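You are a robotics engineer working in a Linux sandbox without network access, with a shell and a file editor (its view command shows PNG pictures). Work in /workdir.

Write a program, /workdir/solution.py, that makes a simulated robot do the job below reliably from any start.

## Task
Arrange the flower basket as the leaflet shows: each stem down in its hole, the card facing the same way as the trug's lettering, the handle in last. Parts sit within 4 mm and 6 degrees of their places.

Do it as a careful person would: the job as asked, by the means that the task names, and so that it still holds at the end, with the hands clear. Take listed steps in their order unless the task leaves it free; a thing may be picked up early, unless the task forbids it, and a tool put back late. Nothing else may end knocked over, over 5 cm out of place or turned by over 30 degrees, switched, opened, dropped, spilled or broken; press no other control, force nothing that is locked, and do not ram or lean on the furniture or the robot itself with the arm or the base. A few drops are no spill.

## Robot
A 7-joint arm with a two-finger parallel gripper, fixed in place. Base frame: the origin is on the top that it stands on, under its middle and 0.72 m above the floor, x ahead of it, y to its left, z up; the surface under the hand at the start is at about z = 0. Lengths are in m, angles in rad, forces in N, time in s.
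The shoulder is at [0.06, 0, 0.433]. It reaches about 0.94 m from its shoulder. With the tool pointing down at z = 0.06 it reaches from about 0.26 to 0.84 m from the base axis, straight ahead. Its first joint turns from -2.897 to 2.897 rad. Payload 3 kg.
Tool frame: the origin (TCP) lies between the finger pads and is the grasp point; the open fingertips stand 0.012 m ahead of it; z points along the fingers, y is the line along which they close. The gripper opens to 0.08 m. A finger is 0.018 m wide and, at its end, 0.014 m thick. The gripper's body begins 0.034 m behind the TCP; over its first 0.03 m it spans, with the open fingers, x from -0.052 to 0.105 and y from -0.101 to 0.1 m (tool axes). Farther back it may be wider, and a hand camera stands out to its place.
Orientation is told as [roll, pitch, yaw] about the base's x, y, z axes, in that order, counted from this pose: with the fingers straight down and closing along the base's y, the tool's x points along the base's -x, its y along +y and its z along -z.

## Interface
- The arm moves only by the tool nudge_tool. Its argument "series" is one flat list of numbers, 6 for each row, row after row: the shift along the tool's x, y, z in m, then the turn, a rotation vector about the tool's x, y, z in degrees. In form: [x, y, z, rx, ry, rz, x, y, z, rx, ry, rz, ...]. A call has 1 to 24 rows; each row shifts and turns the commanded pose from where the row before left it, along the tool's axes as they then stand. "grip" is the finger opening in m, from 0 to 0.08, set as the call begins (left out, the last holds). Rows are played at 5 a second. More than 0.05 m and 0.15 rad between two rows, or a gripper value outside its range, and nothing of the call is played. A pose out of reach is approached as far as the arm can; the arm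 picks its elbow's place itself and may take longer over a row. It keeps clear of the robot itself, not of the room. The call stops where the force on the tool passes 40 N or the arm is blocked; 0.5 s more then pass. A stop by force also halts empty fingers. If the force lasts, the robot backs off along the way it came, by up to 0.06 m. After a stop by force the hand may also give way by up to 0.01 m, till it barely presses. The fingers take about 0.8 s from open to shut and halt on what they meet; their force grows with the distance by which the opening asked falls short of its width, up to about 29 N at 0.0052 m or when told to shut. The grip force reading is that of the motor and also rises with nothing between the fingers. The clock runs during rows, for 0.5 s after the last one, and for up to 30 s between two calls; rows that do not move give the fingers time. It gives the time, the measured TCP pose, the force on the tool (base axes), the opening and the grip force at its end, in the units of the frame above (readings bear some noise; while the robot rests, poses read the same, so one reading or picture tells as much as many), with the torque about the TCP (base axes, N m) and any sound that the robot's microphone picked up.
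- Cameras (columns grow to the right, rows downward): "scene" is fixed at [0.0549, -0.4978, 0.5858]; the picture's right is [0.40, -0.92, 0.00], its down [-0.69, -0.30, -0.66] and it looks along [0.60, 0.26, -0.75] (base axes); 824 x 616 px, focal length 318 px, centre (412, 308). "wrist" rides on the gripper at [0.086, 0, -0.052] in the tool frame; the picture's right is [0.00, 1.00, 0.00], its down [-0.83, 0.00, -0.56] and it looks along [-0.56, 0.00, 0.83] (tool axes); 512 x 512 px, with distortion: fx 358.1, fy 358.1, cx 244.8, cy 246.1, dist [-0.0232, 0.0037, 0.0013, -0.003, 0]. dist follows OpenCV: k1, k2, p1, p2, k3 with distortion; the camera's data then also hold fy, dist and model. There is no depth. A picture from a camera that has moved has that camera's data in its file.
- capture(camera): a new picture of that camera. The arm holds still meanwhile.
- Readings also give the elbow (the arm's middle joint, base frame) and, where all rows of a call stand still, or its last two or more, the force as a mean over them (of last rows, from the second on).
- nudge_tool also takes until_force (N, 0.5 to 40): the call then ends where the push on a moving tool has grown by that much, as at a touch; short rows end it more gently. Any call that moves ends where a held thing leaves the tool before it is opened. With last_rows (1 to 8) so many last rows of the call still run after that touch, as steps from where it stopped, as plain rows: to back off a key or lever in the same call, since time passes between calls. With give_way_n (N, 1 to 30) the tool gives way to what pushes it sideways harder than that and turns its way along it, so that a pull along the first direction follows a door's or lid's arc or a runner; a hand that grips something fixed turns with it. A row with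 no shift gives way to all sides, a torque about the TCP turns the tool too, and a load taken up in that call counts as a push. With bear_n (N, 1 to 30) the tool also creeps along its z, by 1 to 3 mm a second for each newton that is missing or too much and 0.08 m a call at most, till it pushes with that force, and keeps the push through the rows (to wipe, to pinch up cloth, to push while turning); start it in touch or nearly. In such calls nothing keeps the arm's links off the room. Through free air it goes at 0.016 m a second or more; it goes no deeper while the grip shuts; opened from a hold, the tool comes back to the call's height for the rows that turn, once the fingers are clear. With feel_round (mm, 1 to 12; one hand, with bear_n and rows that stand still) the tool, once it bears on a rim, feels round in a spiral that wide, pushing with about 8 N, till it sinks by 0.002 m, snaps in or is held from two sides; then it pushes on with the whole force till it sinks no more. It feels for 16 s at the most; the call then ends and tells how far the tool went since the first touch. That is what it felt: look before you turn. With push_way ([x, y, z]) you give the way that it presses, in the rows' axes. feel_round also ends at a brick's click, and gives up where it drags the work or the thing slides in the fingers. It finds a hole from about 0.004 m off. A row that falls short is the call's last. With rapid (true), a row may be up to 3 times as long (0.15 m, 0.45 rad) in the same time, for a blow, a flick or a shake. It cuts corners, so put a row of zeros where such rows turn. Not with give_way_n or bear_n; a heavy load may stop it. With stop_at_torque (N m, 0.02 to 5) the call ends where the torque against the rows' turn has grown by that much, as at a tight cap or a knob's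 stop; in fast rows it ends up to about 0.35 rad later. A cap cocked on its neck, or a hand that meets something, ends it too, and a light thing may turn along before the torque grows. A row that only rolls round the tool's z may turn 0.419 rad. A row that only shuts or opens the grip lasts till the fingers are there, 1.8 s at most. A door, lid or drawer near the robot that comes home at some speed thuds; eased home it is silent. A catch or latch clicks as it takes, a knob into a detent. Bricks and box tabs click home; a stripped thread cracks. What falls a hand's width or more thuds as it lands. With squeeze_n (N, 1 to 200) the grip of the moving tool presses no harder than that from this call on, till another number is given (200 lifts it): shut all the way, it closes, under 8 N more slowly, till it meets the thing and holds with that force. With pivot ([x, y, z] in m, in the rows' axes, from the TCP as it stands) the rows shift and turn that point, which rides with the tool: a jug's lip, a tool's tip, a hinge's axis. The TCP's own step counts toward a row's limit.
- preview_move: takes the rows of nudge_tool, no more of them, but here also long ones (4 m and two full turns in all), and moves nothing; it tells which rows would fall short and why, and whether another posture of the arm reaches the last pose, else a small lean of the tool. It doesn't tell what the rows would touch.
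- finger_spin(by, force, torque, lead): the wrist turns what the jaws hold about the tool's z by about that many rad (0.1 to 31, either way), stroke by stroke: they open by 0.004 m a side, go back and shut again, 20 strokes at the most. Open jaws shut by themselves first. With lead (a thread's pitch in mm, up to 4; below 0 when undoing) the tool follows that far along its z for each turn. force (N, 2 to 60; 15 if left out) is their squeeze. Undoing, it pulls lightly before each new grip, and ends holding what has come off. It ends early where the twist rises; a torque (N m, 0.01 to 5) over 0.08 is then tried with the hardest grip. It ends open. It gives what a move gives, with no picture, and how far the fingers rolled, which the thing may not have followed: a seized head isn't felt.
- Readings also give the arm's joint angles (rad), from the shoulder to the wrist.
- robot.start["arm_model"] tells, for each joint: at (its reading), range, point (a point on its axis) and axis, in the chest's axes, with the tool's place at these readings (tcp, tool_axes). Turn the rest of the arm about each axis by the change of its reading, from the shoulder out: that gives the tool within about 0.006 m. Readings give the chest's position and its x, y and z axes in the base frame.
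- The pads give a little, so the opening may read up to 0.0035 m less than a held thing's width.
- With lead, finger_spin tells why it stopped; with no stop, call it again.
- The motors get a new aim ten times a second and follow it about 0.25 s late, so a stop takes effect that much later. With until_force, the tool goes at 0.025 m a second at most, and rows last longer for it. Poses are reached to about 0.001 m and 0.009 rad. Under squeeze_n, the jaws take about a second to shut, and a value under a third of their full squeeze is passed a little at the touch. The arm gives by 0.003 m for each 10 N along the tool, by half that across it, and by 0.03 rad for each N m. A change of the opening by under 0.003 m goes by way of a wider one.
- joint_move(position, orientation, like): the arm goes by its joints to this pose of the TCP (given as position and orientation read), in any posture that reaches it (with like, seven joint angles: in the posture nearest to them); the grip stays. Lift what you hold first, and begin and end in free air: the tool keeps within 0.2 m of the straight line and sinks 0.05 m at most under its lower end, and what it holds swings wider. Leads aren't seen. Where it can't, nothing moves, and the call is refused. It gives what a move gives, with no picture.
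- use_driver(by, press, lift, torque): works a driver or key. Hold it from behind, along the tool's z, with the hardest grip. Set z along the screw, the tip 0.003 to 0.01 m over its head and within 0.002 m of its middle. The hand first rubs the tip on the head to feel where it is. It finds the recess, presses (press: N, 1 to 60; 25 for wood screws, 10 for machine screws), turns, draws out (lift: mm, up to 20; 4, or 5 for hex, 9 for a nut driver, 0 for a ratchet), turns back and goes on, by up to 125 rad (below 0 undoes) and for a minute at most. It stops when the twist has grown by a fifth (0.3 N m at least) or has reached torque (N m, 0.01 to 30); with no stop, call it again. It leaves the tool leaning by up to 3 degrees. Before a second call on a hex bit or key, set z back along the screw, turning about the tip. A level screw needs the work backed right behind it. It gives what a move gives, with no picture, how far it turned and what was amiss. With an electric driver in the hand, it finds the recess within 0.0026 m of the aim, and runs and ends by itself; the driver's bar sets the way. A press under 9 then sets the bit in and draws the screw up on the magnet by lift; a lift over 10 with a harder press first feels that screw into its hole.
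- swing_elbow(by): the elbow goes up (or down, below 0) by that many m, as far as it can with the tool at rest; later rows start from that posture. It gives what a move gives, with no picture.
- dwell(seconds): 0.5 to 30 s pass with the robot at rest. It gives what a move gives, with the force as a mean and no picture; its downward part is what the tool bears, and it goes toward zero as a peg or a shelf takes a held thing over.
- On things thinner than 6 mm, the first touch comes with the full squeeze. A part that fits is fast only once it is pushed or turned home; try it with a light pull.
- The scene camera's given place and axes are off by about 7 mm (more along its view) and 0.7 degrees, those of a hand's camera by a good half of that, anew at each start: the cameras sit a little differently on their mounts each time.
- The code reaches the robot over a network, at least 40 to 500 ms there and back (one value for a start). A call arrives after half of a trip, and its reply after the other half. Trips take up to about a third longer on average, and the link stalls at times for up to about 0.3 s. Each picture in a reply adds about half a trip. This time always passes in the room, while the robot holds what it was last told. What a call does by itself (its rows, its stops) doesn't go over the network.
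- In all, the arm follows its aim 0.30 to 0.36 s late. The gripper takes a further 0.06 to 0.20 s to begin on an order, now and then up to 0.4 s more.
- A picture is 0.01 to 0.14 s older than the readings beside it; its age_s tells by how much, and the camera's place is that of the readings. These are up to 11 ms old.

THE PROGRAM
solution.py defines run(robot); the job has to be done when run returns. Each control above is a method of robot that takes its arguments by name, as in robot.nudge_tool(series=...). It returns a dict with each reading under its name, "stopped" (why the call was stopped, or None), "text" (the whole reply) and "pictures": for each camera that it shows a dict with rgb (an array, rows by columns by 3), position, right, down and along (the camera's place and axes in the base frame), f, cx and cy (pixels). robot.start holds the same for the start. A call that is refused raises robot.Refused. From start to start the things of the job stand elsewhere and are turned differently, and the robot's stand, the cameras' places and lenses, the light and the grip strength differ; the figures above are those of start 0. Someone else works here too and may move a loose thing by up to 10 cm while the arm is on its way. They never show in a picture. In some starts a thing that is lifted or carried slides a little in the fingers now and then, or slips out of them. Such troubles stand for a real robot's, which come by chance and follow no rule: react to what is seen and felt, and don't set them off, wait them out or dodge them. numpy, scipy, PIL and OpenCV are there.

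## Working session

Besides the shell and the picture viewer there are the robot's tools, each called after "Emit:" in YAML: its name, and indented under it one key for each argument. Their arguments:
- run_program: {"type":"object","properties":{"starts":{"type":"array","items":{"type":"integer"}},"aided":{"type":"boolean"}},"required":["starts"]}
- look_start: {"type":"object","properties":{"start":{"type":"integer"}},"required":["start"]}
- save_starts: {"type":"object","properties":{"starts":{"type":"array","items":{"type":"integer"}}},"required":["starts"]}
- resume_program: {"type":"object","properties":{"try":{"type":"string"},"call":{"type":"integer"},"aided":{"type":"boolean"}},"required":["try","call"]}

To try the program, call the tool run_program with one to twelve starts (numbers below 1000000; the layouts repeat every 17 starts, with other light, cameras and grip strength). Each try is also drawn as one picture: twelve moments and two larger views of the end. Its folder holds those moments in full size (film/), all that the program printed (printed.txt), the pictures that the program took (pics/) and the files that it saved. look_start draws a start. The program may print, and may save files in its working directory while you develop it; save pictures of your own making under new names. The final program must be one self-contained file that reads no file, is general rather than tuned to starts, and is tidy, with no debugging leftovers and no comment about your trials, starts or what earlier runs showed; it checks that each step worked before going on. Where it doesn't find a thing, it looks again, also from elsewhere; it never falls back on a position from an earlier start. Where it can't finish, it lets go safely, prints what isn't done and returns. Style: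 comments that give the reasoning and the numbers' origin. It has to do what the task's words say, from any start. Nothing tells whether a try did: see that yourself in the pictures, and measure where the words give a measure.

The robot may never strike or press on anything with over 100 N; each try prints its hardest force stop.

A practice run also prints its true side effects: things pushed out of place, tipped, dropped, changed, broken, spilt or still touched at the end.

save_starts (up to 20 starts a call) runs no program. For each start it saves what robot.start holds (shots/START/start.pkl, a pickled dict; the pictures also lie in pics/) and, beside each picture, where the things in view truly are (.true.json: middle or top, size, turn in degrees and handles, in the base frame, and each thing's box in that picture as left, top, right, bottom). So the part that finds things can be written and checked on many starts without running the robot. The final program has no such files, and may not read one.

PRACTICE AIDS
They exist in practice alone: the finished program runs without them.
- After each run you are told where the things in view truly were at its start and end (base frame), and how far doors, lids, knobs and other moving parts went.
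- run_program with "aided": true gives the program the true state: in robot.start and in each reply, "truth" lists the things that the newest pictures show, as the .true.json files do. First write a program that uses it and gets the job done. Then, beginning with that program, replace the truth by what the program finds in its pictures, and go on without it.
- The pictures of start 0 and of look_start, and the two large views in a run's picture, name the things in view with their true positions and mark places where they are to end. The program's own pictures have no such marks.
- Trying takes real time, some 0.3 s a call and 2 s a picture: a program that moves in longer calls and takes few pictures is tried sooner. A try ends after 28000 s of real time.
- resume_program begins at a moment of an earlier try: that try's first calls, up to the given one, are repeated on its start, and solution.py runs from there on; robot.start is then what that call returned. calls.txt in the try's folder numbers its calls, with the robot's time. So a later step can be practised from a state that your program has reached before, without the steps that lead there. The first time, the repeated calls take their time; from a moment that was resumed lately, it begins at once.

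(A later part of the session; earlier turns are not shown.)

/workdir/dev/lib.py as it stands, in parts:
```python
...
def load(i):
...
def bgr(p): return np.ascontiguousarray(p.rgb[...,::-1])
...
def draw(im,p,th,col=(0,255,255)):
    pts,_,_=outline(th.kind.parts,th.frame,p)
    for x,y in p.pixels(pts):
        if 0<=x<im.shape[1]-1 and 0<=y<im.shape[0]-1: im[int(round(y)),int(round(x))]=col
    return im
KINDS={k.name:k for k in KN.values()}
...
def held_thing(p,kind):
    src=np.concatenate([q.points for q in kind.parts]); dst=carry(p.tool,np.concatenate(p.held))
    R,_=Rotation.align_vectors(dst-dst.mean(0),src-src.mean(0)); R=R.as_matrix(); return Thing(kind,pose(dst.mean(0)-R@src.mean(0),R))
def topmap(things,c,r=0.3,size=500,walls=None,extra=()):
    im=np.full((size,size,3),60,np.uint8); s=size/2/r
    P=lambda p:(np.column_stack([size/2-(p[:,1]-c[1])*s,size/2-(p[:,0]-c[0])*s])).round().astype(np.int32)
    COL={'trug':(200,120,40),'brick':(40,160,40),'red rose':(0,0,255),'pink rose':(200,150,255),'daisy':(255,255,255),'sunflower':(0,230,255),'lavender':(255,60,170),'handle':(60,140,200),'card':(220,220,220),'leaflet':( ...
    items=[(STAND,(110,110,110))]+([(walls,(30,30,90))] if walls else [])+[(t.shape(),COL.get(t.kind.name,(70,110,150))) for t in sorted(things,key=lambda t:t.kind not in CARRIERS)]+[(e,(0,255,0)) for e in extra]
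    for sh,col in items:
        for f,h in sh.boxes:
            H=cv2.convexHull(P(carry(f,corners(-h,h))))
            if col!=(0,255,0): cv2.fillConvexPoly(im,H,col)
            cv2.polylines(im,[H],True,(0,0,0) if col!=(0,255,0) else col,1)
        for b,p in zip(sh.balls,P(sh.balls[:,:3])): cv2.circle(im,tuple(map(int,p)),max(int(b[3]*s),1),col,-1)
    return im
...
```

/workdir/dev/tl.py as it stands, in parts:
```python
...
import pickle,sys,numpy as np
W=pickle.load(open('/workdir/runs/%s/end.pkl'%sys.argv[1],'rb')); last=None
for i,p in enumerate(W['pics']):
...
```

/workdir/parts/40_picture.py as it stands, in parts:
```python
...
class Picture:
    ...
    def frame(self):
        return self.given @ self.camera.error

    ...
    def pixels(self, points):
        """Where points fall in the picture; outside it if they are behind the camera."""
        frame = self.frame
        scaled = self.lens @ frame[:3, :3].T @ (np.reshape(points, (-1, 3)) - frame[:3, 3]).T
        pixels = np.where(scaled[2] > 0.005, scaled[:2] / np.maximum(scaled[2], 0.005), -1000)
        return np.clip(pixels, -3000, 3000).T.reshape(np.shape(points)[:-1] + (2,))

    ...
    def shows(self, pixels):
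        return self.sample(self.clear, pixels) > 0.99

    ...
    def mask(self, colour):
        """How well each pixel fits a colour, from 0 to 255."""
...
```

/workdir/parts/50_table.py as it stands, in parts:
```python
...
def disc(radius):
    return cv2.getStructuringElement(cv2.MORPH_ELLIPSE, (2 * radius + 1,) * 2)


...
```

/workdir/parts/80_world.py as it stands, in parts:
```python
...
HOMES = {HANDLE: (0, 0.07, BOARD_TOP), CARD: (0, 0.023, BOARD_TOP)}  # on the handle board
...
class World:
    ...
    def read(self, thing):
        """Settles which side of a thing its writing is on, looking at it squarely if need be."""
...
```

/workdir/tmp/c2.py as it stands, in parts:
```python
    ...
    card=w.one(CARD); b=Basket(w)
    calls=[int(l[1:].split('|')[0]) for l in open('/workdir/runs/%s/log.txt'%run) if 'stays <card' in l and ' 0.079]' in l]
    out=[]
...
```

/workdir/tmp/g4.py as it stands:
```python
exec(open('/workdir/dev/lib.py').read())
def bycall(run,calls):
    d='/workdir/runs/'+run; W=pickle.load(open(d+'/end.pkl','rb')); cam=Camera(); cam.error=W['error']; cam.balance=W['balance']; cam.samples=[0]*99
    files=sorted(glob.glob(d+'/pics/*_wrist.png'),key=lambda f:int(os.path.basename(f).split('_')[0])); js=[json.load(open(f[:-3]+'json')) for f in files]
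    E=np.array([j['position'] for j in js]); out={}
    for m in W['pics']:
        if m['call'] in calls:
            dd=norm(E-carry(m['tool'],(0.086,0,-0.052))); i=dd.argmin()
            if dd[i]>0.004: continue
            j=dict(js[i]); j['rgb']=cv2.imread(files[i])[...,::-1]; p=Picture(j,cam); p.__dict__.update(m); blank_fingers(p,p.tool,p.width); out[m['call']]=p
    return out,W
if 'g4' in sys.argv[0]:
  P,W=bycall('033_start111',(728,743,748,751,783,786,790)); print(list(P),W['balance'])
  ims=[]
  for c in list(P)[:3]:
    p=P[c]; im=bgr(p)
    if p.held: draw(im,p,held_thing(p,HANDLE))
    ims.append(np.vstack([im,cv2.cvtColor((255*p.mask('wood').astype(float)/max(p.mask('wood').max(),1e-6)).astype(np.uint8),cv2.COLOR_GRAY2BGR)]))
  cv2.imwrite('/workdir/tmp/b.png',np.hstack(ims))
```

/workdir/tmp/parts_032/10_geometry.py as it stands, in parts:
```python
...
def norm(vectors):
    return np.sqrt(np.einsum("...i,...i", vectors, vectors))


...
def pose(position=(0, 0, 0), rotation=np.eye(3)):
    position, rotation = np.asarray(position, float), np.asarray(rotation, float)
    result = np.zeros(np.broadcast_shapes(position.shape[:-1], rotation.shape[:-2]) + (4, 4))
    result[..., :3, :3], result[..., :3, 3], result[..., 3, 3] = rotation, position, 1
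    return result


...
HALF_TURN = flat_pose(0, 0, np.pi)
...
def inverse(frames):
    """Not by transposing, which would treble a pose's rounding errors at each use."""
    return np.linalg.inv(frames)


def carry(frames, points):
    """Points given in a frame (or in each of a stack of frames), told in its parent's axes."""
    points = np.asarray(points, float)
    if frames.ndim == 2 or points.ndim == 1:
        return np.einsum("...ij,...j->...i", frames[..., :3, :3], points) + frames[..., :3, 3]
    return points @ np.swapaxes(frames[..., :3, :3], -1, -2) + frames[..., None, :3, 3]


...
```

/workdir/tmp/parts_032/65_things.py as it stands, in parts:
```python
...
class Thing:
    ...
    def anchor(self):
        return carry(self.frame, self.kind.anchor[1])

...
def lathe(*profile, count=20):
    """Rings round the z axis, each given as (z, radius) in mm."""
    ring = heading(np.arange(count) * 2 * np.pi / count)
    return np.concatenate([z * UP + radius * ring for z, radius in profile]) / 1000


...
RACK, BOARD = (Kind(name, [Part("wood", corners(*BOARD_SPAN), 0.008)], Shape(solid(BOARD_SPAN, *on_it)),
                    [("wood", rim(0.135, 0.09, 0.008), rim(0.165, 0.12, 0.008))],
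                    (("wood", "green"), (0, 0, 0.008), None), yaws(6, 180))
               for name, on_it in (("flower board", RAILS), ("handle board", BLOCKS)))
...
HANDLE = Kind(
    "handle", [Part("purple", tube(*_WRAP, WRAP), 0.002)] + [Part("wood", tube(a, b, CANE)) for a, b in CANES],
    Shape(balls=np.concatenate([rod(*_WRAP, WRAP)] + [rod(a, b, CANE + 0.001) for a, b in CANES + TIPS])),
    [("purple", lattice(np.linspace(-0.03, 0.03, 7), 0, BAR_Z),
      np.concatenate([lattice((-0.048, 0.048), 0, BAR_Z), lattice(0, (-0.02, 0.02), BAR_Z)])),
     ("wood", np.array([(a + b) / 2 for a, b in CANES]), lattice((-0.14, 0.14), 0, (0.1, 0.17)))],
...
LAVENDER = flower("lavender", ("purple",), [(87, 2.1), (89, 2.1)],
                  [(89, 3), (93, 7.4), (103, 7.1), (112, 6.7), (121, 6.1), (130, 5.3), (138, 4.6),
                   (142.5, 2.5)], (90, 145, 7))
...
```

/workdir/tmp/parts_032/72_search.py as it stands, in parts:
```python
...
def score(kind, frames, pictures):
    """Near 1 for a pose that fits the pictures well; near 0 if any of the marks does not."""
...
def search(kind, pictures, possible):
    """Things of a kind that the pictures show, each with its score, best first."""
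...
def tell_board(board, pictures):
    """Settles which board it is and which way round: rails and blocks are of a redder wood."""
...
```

View /workdir/runs/034_start119/film.png

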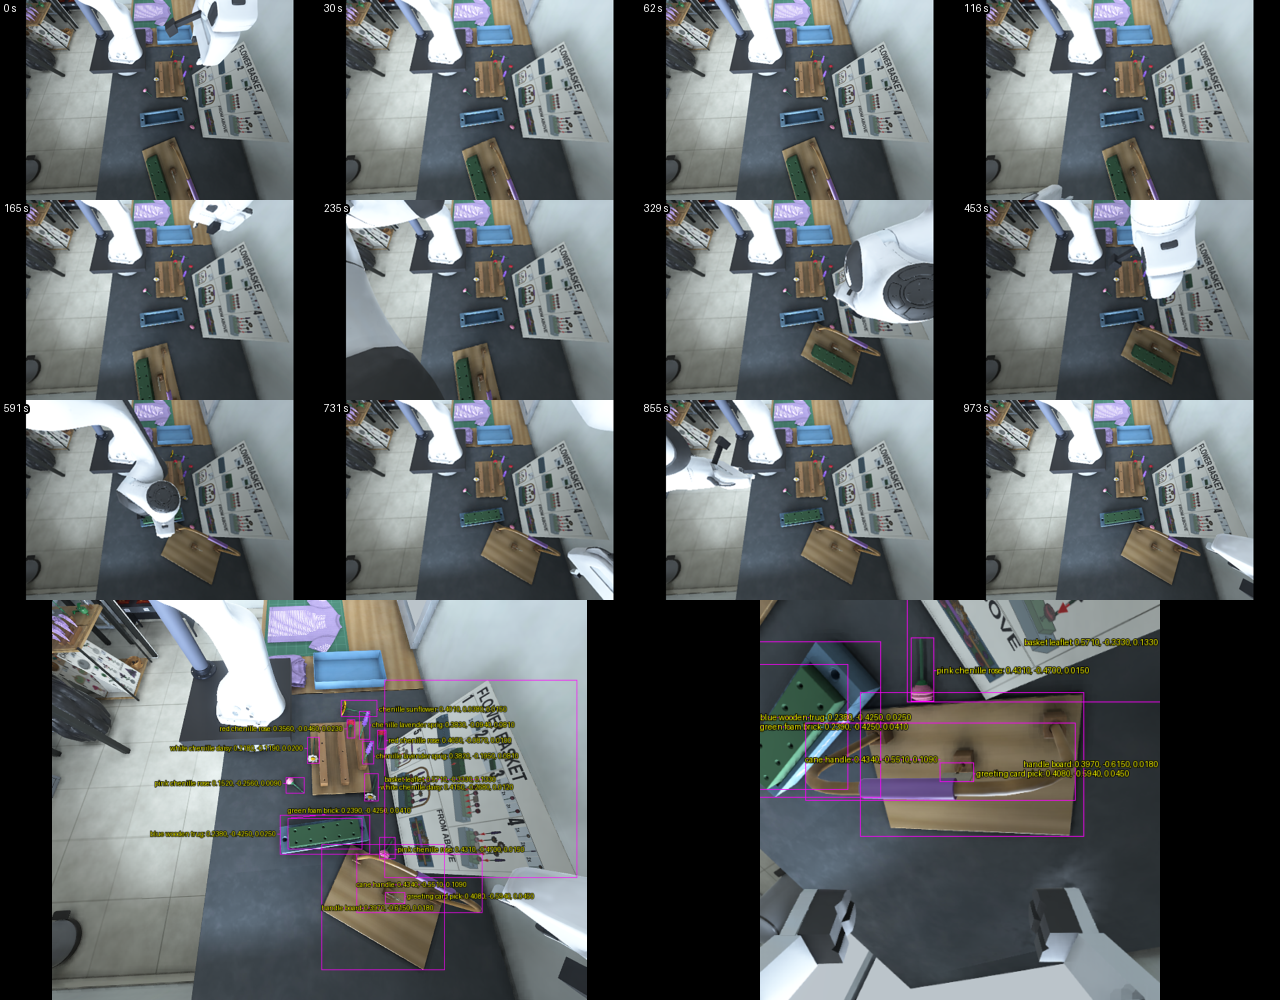

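```bash
cd /workdir; export OMP_NUM_THREADS=1; sed 's/  */ /g' runs/034_start119/log.txt | grep -v "present\|stem end\|above\|rows \[\|sweep\|went \[[0-9, S']*\] True\|settle <[rpdls]\|guesses [rpdls]" | awk '/START/{exit} 1' | head -32 | cut -c1-210; cat > tmp/g8.py <<'E'
import sys; sys.argv[0]='x'
exec(open('/workdir/tmp/g4.py').read())
P,W=bycall('034_start119',set(range(0,100)))
print(W['balance']); at=np.array([0.3,-0.695,0.1])
Q=[p for p in P.values() if norm(p.eye-at)<0.42 and p.shows(p.pixels(at[None]))[0]][:4]; print([p.call for p in Q])
ims=[]
for p in Q:
    m=np.dstack([p.mask('purple'),p.mask('card'),p.mask('wood')])
    ims.append(cv2.resize(np.vstack([bgr(p),m]),(380,760),interpolation=cv2.INTER_AREA))
cv2.imwrite('/workdir/tmp/b.png',np.hstack(ims))
E
python3 -W ignore tmp/g8.py 2>&1 | tail -3 | cut -c1-200
```

```text
[48|82|7] big <trug [ 0.235 -0.429 0.025] z[0. 0. 1.]> 0.93 0.611
[48|82|7] big <flower board [ 0.303 -0.149 0.017] z[0. 0. 1.]> <flower board [ 0.283 -0.687 0.017] z[-0. 0. 1.]> 0.847 0.639 0.593 0.422
[48|82|8] big <leaflet [ 0.566 -0.344 0.133] z[0. 0. 1.]> 0.849
[65|110|10] calibrated <trug [ 0.237 -0.425 0.025] z[0. 0. 1.]> 0.985 [ 0.0028 -0.0029 0.0023] [-0.0048 0.0058 0.0015]
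[65|110|10] front <trug [ 0.237 -0.425 0.025] z[0. 0. 1.]> 1
[65|110|11] follow <flower board [ 0.303 -0.149 0.017] z[0. 0. 1.]> <flower board [ 0.307 -0.144 0.017] z[0. 0. 1.]> <flower board [ 0.307 -0.144 0.017] z[0. 0. 1.]> 0.82 0.823
[65|110|11] follow <handle board [ 0.283 -0.687 0.018] z[-0. 0. 1.]> <handle board [ 0.286 -0.686 0.018] z[-0. 0. 1.]> <handle board [ 0.257 -0.711 0.018] z[-0. -0. 1.]> <handle board [ 0.357 -0.631 0.018] z[-0
[71|120|12] went [1, 'S', 0] False [-0.913 0.81 -0.244 1.471 -0.742 0.845 -3.046]
[78|133|12] stopped nudge_tool stopped in row 4: the force on the tool passed its limit at 49 N (the readings are from af [-0.5, 2.1, 3.9]
[78|133|12] went [0, 'S', 1] False [-1.107 0.754 -0.08 1.527 -0.202 0.801 1.569]
[80|135|12] fell short 0.0219 0.0469 [-0.901 0.862 -0.162 1.349 -0.342 1.026 1.691]
[80|135|12] went [1] False [-0.901 0.862 -0.162 1.349 -0.342 1.026 1.691]
[82|136|12] stopped nudge_tool stopped in row 2: the force on the tool passed its limit at 48 N (the readings are from af [-0.6, 1.7, 5.7]
[82|136|12] went [1] False [-0.892 0.843 -0.173 1.388 -0.347 0.984 1.703]
[88|144|14] follow <handle board [ 0.257 -0.711 0.018] z[-0. -0. 1.]> <handle board [ 0.255 -0.707 0.018] z[0. 0. 1.]> <handle board [ 0.255 -0.707 0.018] z[0. 0. 1.]> <handle board [ 0.208 -0.565 0.018] z[0. 0
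[88|144|14] settle <handle [ 0.189 -0.728 0.109] z[0. 0.01 1. ]> 2 0.0438 0.0189 [-0.27 0.03 0.03]
[97|158|16] settle <card [ 0.233 -0.714 0.045] z[-0.01 -0. 1. ]> 2 0.0719 0.162 [-0.03 0.02 0.04 0.2 ]
[113|181|18] follow <flower board [ 0.307 -0.144 0.017] z[0. 0. 1.]> <flower board [ 0.307 -0.144 0.017] z[-0. 0. 1.]> <flower board [ 0.307 -0.144 0.017] z[-0. 0. 1.]> 0.761 0.761
[113|181|18] guesses brick 0.689 0.134
[113|181|19] settle <brick [ 0.189 -0.725 0.029] z[-0. 0. 1.]> 3 0.592 0.173 [0.07 0.07 0.1 0.06 0.06 0.11 0.06 0.06]
[113|181|19] guesses handle 1 0.588 0.569 0.499 0.493 0.457 0.457 0.422 0.362 0.356 0.234 0.205 0.197
[113|181|20] settle <handle [ 0.189 -0.728 0.109] z[0. 0.01 1. ]> 2 0.0438 0.0189 [-0.27 0.03 0.03]
[121|198|21] settle <handle [ 0.388 -0.115 0.084] z[-0.3 -0.03 0.95]> 2 0.347 0.0813 [-0.25 -0.15 -0.16]
[129|211|22] settle <handle [ 0.304 -0.69 0.119] z[0.34 0.08 0.94]> 2 0.02 0.0239 [-0.27]
[135|218|23] settle <handle [ 0.444 -0.184 0.163] z[-0.8 0.29 0.52]> 2 0.344 0.0603 [-0.26 -0.17 -0.21]
[141|226|24] settle <handle [ 0.322 -0.164 0.15 ] z[-0.03 -0.06 1. ]> 2 0.335 0.0352 [-0.26 -0.2 -0.2 ]
[141|226|24] guesses card 1 0.448 0.399 0.395 0.363 0.358 0.325 0.146 0.133 0.12 0.11
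[145|232|25] settle <card [ 0.234 -0.714 0.045] z[0.01 0. 1. ]> 2 0.0757 0.136 [-0.04 0.12 0.01 0.18]
[152|241|25] settle <card [ 0.489 -0.45 0.044] z[-0.57 -0.38 -0.73]> 2 0.119 0.117 [-0.07]
[155|246|26] settle <card [ 0.491 -0.408 0.045] z[-0.62 0.39 -0.68]> 2 0.105 0.149 [-0.06]
[158|252|26] POSTURE off [ 0.23 -0. -0.23 0. -0.01 -0. 0.01]
[159|252|26] settle <card [ 0.219 -0.14 0.035] z[-0.35 -0.8 -0.48]> 2 0.433 0.271 [-0.02 0.06 0.01]
[1.1129 1.     0.9   ]
[68, 74, 85, 88]
```

View /workdir/tmp/b.png

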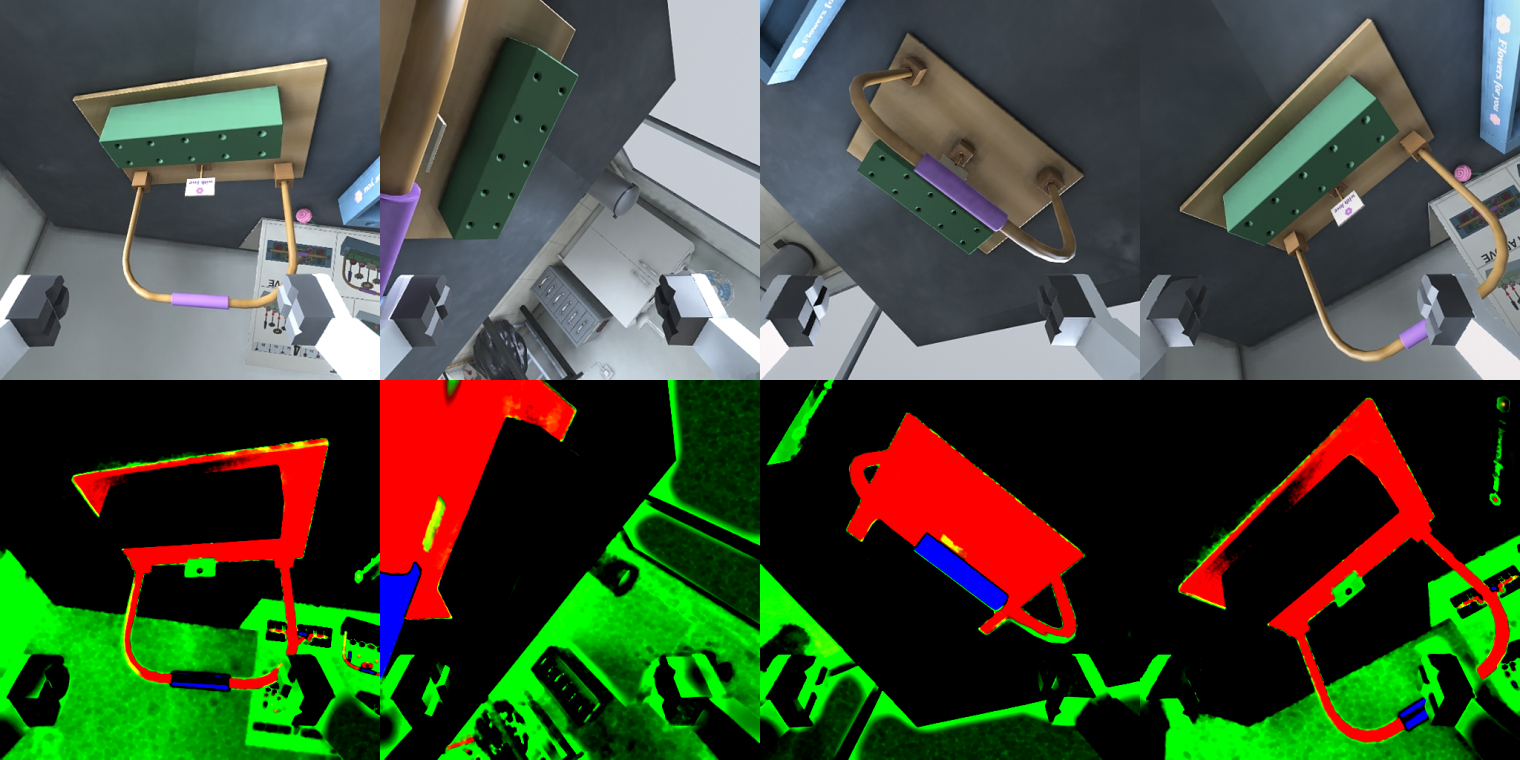

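```bash
cd /workdir; export OMP_NUM_THREADS=1; sed -n '/^def score/,/^def tell_front/p' parts/72_search.py | grep -v '^$' | sed -n '1,200p' | awk '/^def search_leaflet/{s=1} /^def tell_board/{s=0} !s'; sed -n '/^def gauge_flower/,$p' parts/88_gauge.py; sed 's/  */ /g' runs/034_start117/log.txt | grep "lavender\|MISHAP" | grep -v "present\|guesses\|stays" | sed -n '1,26p' | cut -c1-170; cat > tmp/g9.py <<'E'
import sys; sys.argv[0]='x'
exec(open('/workdir/tmp/g4.py').read())
P,W=bycall('034_start117',set(range(800,930))); print(list(P))
ims=[]
for c in [c for c in P if c in (804,821,824,855,880,910,917)]+[c for c in P if 881<c<888][:1]:
    p=P[c]; im=bgr(p)
    if p.held: draw(im,p,held_thing(p,LAVENDER))
    im=cv2.resize(im,(380,380),interpolation=cv2.INTER_AREA); cv2.putText(im,str(c),(2,14),0,0.5,(0,255,255)); ims.append(im)
ims+=[0*ims[0]]*(-len(ims)%4)
cv2.imwrite('/workdir/tmp/b.png',np.vstack([np.hstack(ims[i:i+4]) for i in range(0,len(ims),4)]))
E
python3 -W ignore tmp/g9.py 2>&1 | tail -3 | cut -c1-200
```

```text
def score(kind, frames, pictures):
    """Near 1 for a pose that fits the pictures well; near 0 if any of the marks does not."""
    total = 1.0
    for colour, inner, outer in kind.marks:
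        fit = evidence(pictures, colour, carry(frames, np.concatenate([inner, outer])))
        spilt = fit[..., len(inner):].sum(-1) / max(len(outer), 1)
        total *= np.maximum(fit[..., :len(inner)].mean(-1) - spilt, 0) + 0.02
    return total ** (1 / len(kind.marks))
def showing(pictures, points, within=0.9):
    """The pictures that have a point, or any of several, in view: nearest first."""
    middle = np.reshape(points, (-1, 3)).mean(0)
    near = [each for each in pictures if each.shows(each.pixels(points)).any() and norm(each.eye - middle) < within]
    return sorted(near, key=lambda each: norm(each.eye - middle))
def climb(kind, frame, pictures):
    """The best pose near a frame and its score, by random trials in ever smaller steps."""
    chance, anchor = np.random.default_rng(0), pose(kind.anchor[1])
    steps = (0.003,) * 3 + (0.06,) * 3 if kind.anchor[2] else (0.006, 0.006, 0, 0, 0, 0.04)
    for size in (1, 1, 0.7, 0.5, 0.35, 0.25):
        trials = chance.normal(size=(120, 6)) * steps * size
        trials[0] = 0
        frames = frame @ anchor @ pose(trials[:, :3], spin(trials[:, 3:])) @ inverse(anchor)
        scores = score(kind, frames, pictures)
        frame = frames[scores.argmax()]
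    return scores.max(), frame
def blob_seeds(kind, pictures, possible):
    """Places where several pictures agree on a patch of the anchor's colour and size."""
    colours, anchor, radius = kind.anchor
    heights, found = np.arange(0.005, anchor[2] + 0.06, 0.005), [np.zeros((0, 3))]
    for picture, colour in itertools.product(pictures, colours):
        patches = cv2.morphologyEx(picture.mask(colour) & picture.clear, cv2.MORPH_CLOSE, disc(2))
        _, _, stats, middles = cv2.connectedComponentsWithStats((patches > 127).astype(np.uint8))
        for area, ray in zip(stats[1:, 4], picture.rays(middles[1:])):
            if ray[2] < -0.3 and area > 12:
                places = picture.eye + ray * ((heights - picture.eye[2]) / ray[2])[:, None]
                size = area / (np.pi * (radius * picture.scale(places)) ** 2)
                found.append(places[(size > 0.04) & (size < 5)])
    places = np.concatenate(found)
    places = places[possible(places)]
    probes = places[:, None] + np.concatenate([0.3 * radius * cone(1.5, count=4), 2.2 * radius * cone(1.5, count=8)])
    fit = sum(evidence(pictures, colour, probes) for colour in colours)
    # Something of the same colour may lie close by on one side.
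    return best_apart(places, fit[:, :4].mean(1) - np.sort(fit[:, 4:])[:, :6].mean(1), 0.2, 0.022, 14)
def best_apart(places, scores, level, apart, most):
    """The best-scoring places, no two of them nearer than apart."""
    chosen, scores = [], scores.copy()
    while len(chosen) < most and scores.max(initial=0) > level:
        chosen.append(places[scores.argmax()])
        scores[norm(places - chosen[-1]) < apart] = 0
    return chosen
def search(kind, pictures, possible):
    """Things of a kind that the pictures show, each with its score, best first."""
    colours, anchor, radius = kind.anchor
    if radius:
        groups = [seed[None] for seed in blob_seeds(kind, pictures, possible)]
    else:
        # A big thing stands flat: try it on every second cell that has its colour on it or next to it.
        places = GROUND + anchor[2] * UP
        coloured = ndimage.binary_dilation(sum(evidence(pictures, colour, places) for colour in colours) > 0.5)
        places = places[::2, ::2][coloured[::2, ::2]]
        places = places[possible(places)]
        if not len(places):
            return []
        rough = replace(kind, marks=[(colour, inner[::2], outer[::2]) for colour, inner, outer in kind.marks])
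        scores = np.max([score(rough, pose(places - turn @ anchor, turn), pictures)
                         for turn in kind.turns[::2]], 0)
        groups = [places[norm(places - seed) < 0.03] for seed in best_apart(places, scores, 0.2, 0.06, 5)]
    found = []
    for places in groups:
        near = showing(pictures, places[0] if radius else places[0] + 0.1 * cone(np.pi / 2))[:6]
        frames = pose(places[:, None] - kind.turns @ anchor, kind.turns).reshape(-1, 4, 4)
        frames = frames[frames[:, 2, 3] > -0.006]
        if near and len(frames):
            fit, frame = climb(kind, frames[score(kind, frames, near).argmax()], near)
            found.append((fit, Thing(kind, frame)))
    chosen = []
    for fit, thing in sorted(found, key=lambda each: -each[0]):
        if all(norm(thing.anchor - other.anchor) > 1.5 * (radius or 0.08) for _, other in chosen):
            chosen.append((fit, thing))
    return chosen
def tell_board(board, pictures):
    """Settles which board it is and which way round: rails and blocks are of a redder wood."""
    grid = lattice(np.linspace(-0.13, 0.13, 27), np.linspace(-0.09, 0.09, 37), 0.032)
    red, count = np.zeros(len(grid)), np.full(len(grid), 1e-6)
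    for picture in showing(pictures, board.frame[:3, 3], 0.65):
        pixels = picture.pixels(carry(board.frame, grid))
        r, g, b = picture.sample(picture.balanced(), pixels).T
        weight = picture.shows(pixels) * picture.sample(picture.mask("wood"), pixels)
        red += weight * np.clip((r - g) / np.maximum(r - b, 1e-3), 0, 1)
        count += weight
    seen = count > 0.5
    red = red[seen] / count[seen] - np.mean(red[seen] / count[seen])
    fits = []
    for kind, turn in itertools.product((RACK, BOARD), (np.eye(4), HALF_TURN)):
        raised = Obstacles([Thing(kind, turn).shape()]).point_gap(grid[seen]) < 0
        fits.append((unit(red) @ unit(raised - raised.mean()), kind, board.frame @ turn))
    fit, board.kind, board.frame = max(fits, key=lambda each: each[0])
    return fit
def inked(kind, colours):
    """How surely the colours along a kind's line of writing (steps x rows x 3) show it: -0.5 to 1."""
    if kind is CARD:
        # Its print is more purple than its paper by 10 % or more; its back is even within 3 %.
        paper, ink = np.percentile(np.log(colours + 0.02) @ (0.5, -1, 0.5), (40, 92))
        return np.clip((ink - paper - 0.06) / 0.04, -0.5, 1)
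    # From step to step along the trug's letters the red changes by 7 % or more, on its back by
    # under 3 %. Glare washes the red out last; where it has, a side that looks blank tells nothing.
    red = colours[..., 0]
    change = np.median(np.abs(np.diff(np.log(red + 0.1), axis=0)).max(1))
    return np.clip((change - 0.045) / 0.03, -0.5 * (np.median(red) < 0.85), 1)
def tell_front(thing, pictures, screens):
def gauge_flower(flower, pivot, picture, fingers):
    """The frame of a held flower, and whether its tip shows. In the shut fingers it looks pressed to
    55 % of its width. Its outline tells how it lies between them, and the ends of its stem how it
    has slid and turned."""
    flatten = pivot @ np.diag([1, 0.55, 1, 1]) @ inverse(pivot)
    parts = [part._replace(points=carry(flatten, part.points)) for part in flower.kind.parts]
    seen = Thing(replace(flower.kind, parts=parts), flower.frame)
    fit_outlines([Fit(seen, [picture], (1e-5, 0.0005, 1e-5, 0.03, 1e-5, 0.03), pivot, fingers)], REACHES[2:])
    slides, turns, _ = lattice(np.arange(-0.008, 0.0081, 0.0004), np.arange(-0.5, 0.5, 0.002), 0).T
    frames = slipped(seen.frame, pivot, slides, turns)
    # The squeeze pushes a head up to 3 mm along its stem; turns are rare, but may be large.
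    costs = 2 * np.log1p((slides / 0.003) ** 2) + 1.5 * np.log1p((turns / 0.015) ** 2)
    ends = list(stem_ends(seen, seen.frame[:3, :3] @ pivot[:3, 1], picture))
    for point, row, doubt in ends:
        costs += ((picture.pixels(carry(frames, point))[:, 1] - row) / doubt) ** 2 / 2
    return frames[costs.argmin()], any(point[2] < 0 for point, _, _ in ends)
[100|134|24] settle <lavender [0.382 0.706 0.08 ] z[0. 0.01 1. ]> 2 0.427 0.482 [0.25 0.22 0.02 0.32 0.3 ]
[104|138|25] settle <lavender [0.381 0.605 0.08 ] z[-0.01 -0. 1. ]> 2 0.711 0.724 [ 0.52 0.53 -0.04 0.57 0.57]
[104|138|25] START <lavender [0.382 0.706 0.08 ] z[0. 0.01 1. ]>
[104|138|25] START <lavender [0.381 0.605 0.08 ] z[-0.01 -0. 1. ]>
[184|287|53] LAY ANEW <lavender [0.382 0.706 0.08 ] z[0. 0.01 1. ]> 45/w14/z118/o30 0.4
[191|303|54] reached <lavender [0.383 0.706 0.08 ] z[0. 0.01 1. ]> [-0.5 -0.6 -0.7]
[209|333|56] settle <lavender [0.041 0.342 0.008] z[-0.06 1. -0.03]> 2 0.711 0.819 [ 0.7 0.7 -0.01 0.29 0.37 0.5 0.74]
[209|333|58] LAY ANEW <lavender [0.381 0.605 0.08 ] z[-0.01 -0. 1. ]> -75/w14/z118/o30 0.383
[215|346|58] reached <lavender [0.381 0.604 0.08 ] z[-0.01 -0.01 1. ]> [ 0.1 -2.1 -0.1]
[232|377|60] settle <lavender [0.088 0.731 0.01 ] z[-0.86 -0.5 -0.01]> 2 0.662 0.795 [0.61 0.63 0. 0.25 0.28 0.37 0.54]
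[244|398|61] MISHAP the pink rose slipped out
[361|577|73] MISHAP the fingers did not get the pink rose
[383|616|76] MISHAP the fingers did not get the pink rose
[410|659|80] MISHAP the pink rose slipped out
[618|992|102] MISHAP the fingers did not get the daisy
[747|1205|120] PLAN lavender in hole 1 of the back row 1.89 <lavender [0.088 0.731 0.01 ] z[-0.86 -0.5 -0.01]> -90/w14/z118/o30 False
[753|1221|121] reached <lavender [0.088 0.731 0.009] z[-0.86 -0.5 -0.01]> [ 0.2 0.7 -0.2]
[760|1233|122] gauge <lavender [0.35 0.466 0.175] z[ 0. -0. 1.]> <lavender [0.35 0.466 0.17 ] z[ 0. -0.01 1. ]> [-4.4 0.2 -0. ] [-0. -0.2 -0.1] 0.0083
[778|1255|124] gauge <lavender [0.245 0.44 0.18 ] z[ 0. -0. 1.]> <lavender [0.245 0.44 0.18 ] z[ 0. -0.01 1. ]> [-0.8 0. -0. ] [ 0. -0.1 0. ] 0.0083
[788|1268|125] above <lavender [0.324 0.44 0.148] z[ 0. -0. 1.]>
[791|1276|125] felt <lavender [0.323 0.44 0.11 ] z[ 0. -0. 1.]> [-1.3 -1.2] depth 32.5 of 0.028 True True
[799|1288|126] PLAN lavender in hole 5 of the back row 2.82 <lavender [0.041 0.342 0.008] z[-0.06 1. -0.03]> -75/w14/z118/o30 False
[806|1301|127] reached <lavender [0.041 0.342 0.008] z[-0.06 1. -0.03]> [ 0.7 -0.7 -0.9]
[821|1321|128] gauge <lavender [0.21 0.279 0.231] z[-0. 0. 1.]> <lavender [0.21 0.279 0.231] z[ 0.01 -0. 1. ]> [-0.4 0.1 0.1] [ 0. -0.7 0.1] 0.0079
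[825|1325|128] felt <lavender [0.328 0.279 0.172] z[-0. -0. 1.]> [2.6 0. ] depth -29.4 of 0.021 False True
[855|1365|132] gauge <lavender [0.342 0.265 0.208] z[ 0. -0. 1.]> <lavender [0.342 0.264 0.208] z[0. 0. 1.]> [-0. 0.1 0. ] [-0.1 -0. -0.4] 0.0077
[804, 821, 824, 830, 834, 838, 842, 855, 858, 864, 868, 871, 875, 880, 883, 910, 914, 917, 920, 925, 928]
```

View /workdir/tmp/b.png

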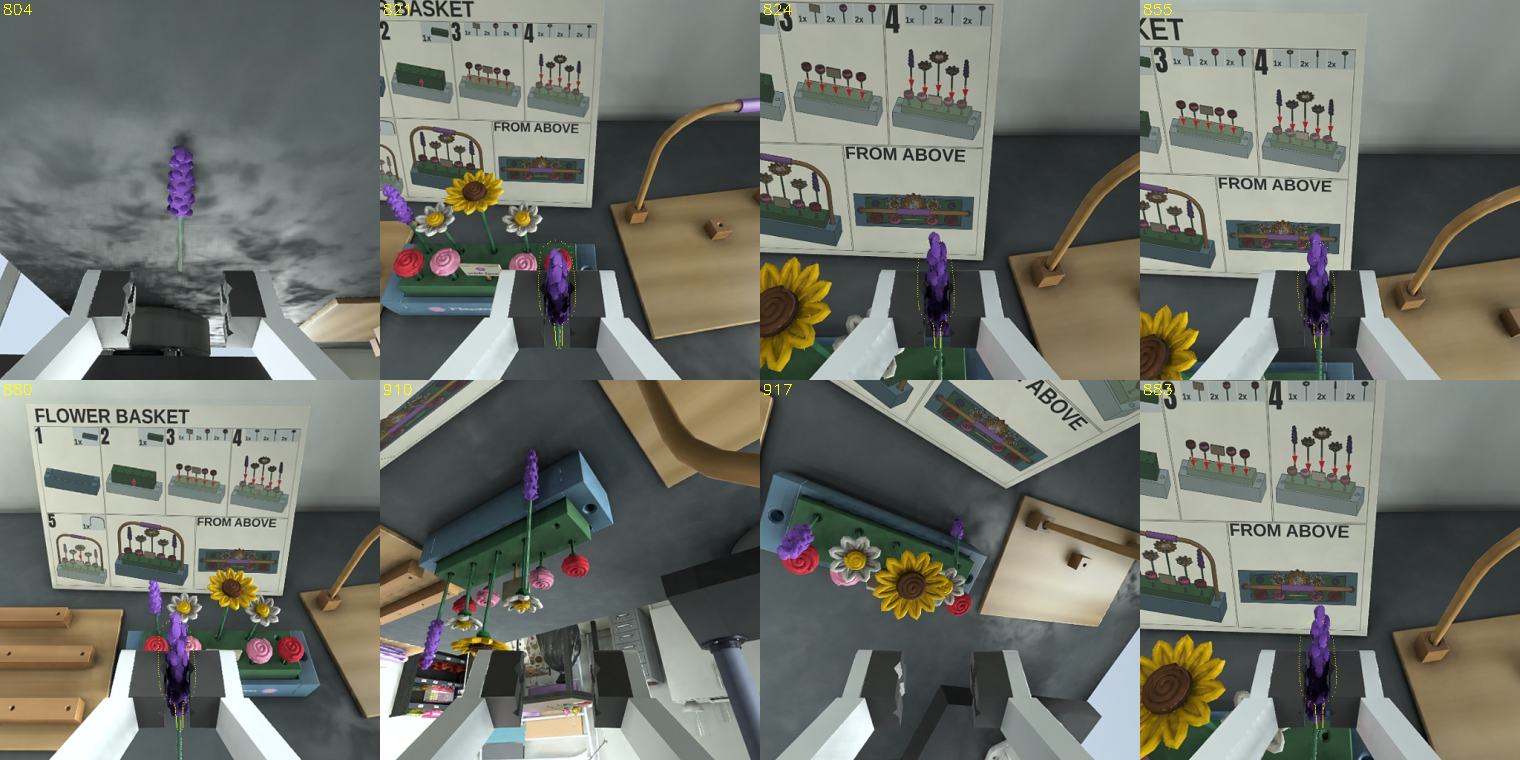

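```bash
cd /workdir; export OMP_NUM_THREADS=1; cat > tmp/h1.py <<'E'
import sys; runs=sys.argv[1:]; sys.argv[0]='x'
exec(open('/workdir/tmp/g4.py').read())
import re
def patch(p,th):
    hull=np.zeros(p.clear.shape,np.uint8); low,high,r=th.kind.drum
    pts=carry(th.frame,lathe((1000*low,1000*r),(1000*high,1000*r)))
    cv2.fillConvexPoly(hull,cv2.convexHull(p.pixels(pts).round().astype(np.int32)),1)
    return (cv2.dilate(hull,disc(20))>0)&(p.mask(th.kind.anchor[0][0])>127)&(p.clear>0)
for run in runs:
    L=open('/workdir/runs/%s/log.txt'%run).read().split('\n'); hold=None; G=[]
    for l in L:
        if ' PLAN ' in l: hold=l.split()[-2]
        m=re.match(r'\[(\d+)\|.* gauge <([a-z ]+) \[',l)
        if m and m[2] in ('lavender','daisy','sunflower','red rose','pink rose'): G.append((int(m[1]),m[2],hold))
    W=pickle.load(open('/workdir/runs/%s/end.pkl'%run,'rb')); calls=[m['call'] for m in W['pics']]
    G=[(c,calls[calls.index(c)+1],k,h) for c,k,h in G if h[0]=='-' or h[0]=='0']
    P,_=bycall(run,{c for g in G for c in g[:2]})
    for a,b,k,h in G:
        if a in P and b in P and P[b].held:
            A,B=[patch(P[c],Thing(KINDS[k],P[c].tool@inverse(P[a].tool)@held_thing(P[a],KINDS[k]).frame)) for c in (a,b)]
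            d=np.array(ndimage.center_of_mass(A))-ndimage.center_of_mass(B)
            print(run[-3:],a,k[:3],h.split('/z')[0],'%.2f'%((A&B).sum()/max((A|B).sum(),1)),'%.1f'%d[0],end=' | ')
E
R=$(ls -d runs/03[0134]_*/end.pkl | cut -d/ -f2); (timeout 200 python3 -W ignore tmp/h1.py $R 2>&1 | tail -3 | cut -c1-2500) & 
cat > tmp/h2.py <<'E'
import sys; runs=sys.argv[1:]; sys.argv[0]='x'
exec(open('/workdir/tmp/g4.py').read())
import re
for run in runs:
    L=open('/workdir/runs/%s/log.txt'%run).read()
    if 'calibrated' not in L: continue
    c0=int(re.findall(r'\[(\d+)\|[^\n]* big <',L)[-1]); c1=int(re.search(r'\[(\d+)\|[^\n]* calibrated',L)[1]); c2=int(re.findall(r'\[(\d+)\|[^\n]* follow <handle b',L)[1])
    P,W=bycall(run,set(range(c2+1))); W0=pickle.load(open('/workdir/runs/%s/world.pkl'%run,'rb')); B=[f for n,f in W0['things'] if n=='handle board'][0]
    out=[]
    for c in (c0,c1,c2):
        pics=[p for k,p in P.items() if k<=c]; b=Thing(BOARD,B); f=tell_board(b,pics)
        sc=score(HANDLE,np.array([B,B@HALF_TURN])@pose(HOMES[HANDLE]),pics)
        out.append('%s%.2f h%.2f/%.2f'%('R' if b.kind is RACK else '+' if b.frame[:3,0]@B[:3,0]>0 else '-',f,*sc))
    print(run[-3:],*out,sep='  ')
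E
timeout 200 python3 -W ignore tmp/h2.py $(ls -d runs/034_*/end.pkl runs/033_start102/end.pkl| cut -d/ -f2) > tmp/o2.txt 2>&1; wait; echo; tail -14 tmp/o2.txt | cut -c1-150
```

```text
rt4 203 red -90/w30 0.96 0.1 | rt4 445 lav 0/w14 0.97 -1.3 | rt8 109 pin -90/w30 0.91 2.4 | 102 610 sun -75/w54 0.97 -0.7 | 102 652 lav -20/w14 0.98 -0.7 | 102 681 lav -20/w14 0.87 1.0 | 107 616 lav -20/w14 0.94 0.2 | 111 541 dai -90/w40 0.57 26.9 | 111 565 dai -90/w40 0.57 18.0 | 118 482 dai -75/w40 0.82 1.8 | 118 631 lav -90/w14 0.89 0.4 | 118 651 lav -90/w14 0.93 1.6 | 118 702 lav -90/w14 0.98 -0.3 | 115 801 lav -90/w14 0.91 -0.7 | 117 543 red -75/w30 0.97 0.6 | 117 760 lav -90/w14 0.92 -1.3 | 117 778 lav -90/w14 0.94 0.9 | 117 821 lav -75/w14 0.58 10.3 | 117 855 lav -75/w14 0.82 -0.2 | 117 880 lav -75/w14 0.63 -12.0 | 120 323 pin -65/w30 0.77 9.4 | 122 629 lav 0/w14 0.96 -0.1 | 122 657 lav 0/w14 0.91 -1.3 | 123 307 red -90/w30 0.99 0.2 | 123 553 lav 0/w14 0.91 -1.9 | 123 575 lav 0/w14 0.89 -1.7 | 124 629 lav -20/w14 0.98 1.1 | 126 771 lav 0/w14 0.91 1.5 | 126 792 lav 0/w14 0.96 0.7 | 

102  +0.56 h0.88/0.09  +0.53 h0.83/0.08  +0.52 h0.73/0.04
114  +0.62 h0.83/0.10  +0.62 h0.73/0.10  +0.67 h0.78/0.08
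115  +0.46 h0.89/0.07  +0.47 h0.89/0.07  +0.49 h0.87/0.07
116  +0.56 h0.88/0.04  +0.53 h0.88/0.02  +0.45 h0.93/0.02
117  +0.54 h0.87/0.08  +0.52 h0.83/0.07  +0.54 h0.95/0.05
119  -0.45 h0.03/0.12  -0.45 h0.05/0.11  -0.38 h0.04/0.12
120  +0.57 h0.85/0.07  +0.53 h0.85/0.06  +0.50 h0.88/0.03
121  +0.41 h0.86/0.02  +0.42 h0.84/0.02  +0.39 h0.74/0.06
122  +0.42 h0.71/0.02  +0.42 h0.71/0.02  +0.46 h0.81/0.02
123  +0.50 h0.60/0.02  +0.47 h0.60/0.02  +0.46 h0.72/0.02
124  +0.52 h0.88/0.07  +0.48 h0.88/0.06  +0.45 h0.80/0.04
125  +0.60 h0.65/0.05  +0.57 h0.66/0.05  +0.66 h0.73/0.03
126  +0.53 h0.74/0.06  +0.51 h0.74/0.07  +0.54 h0.87/0.04
```

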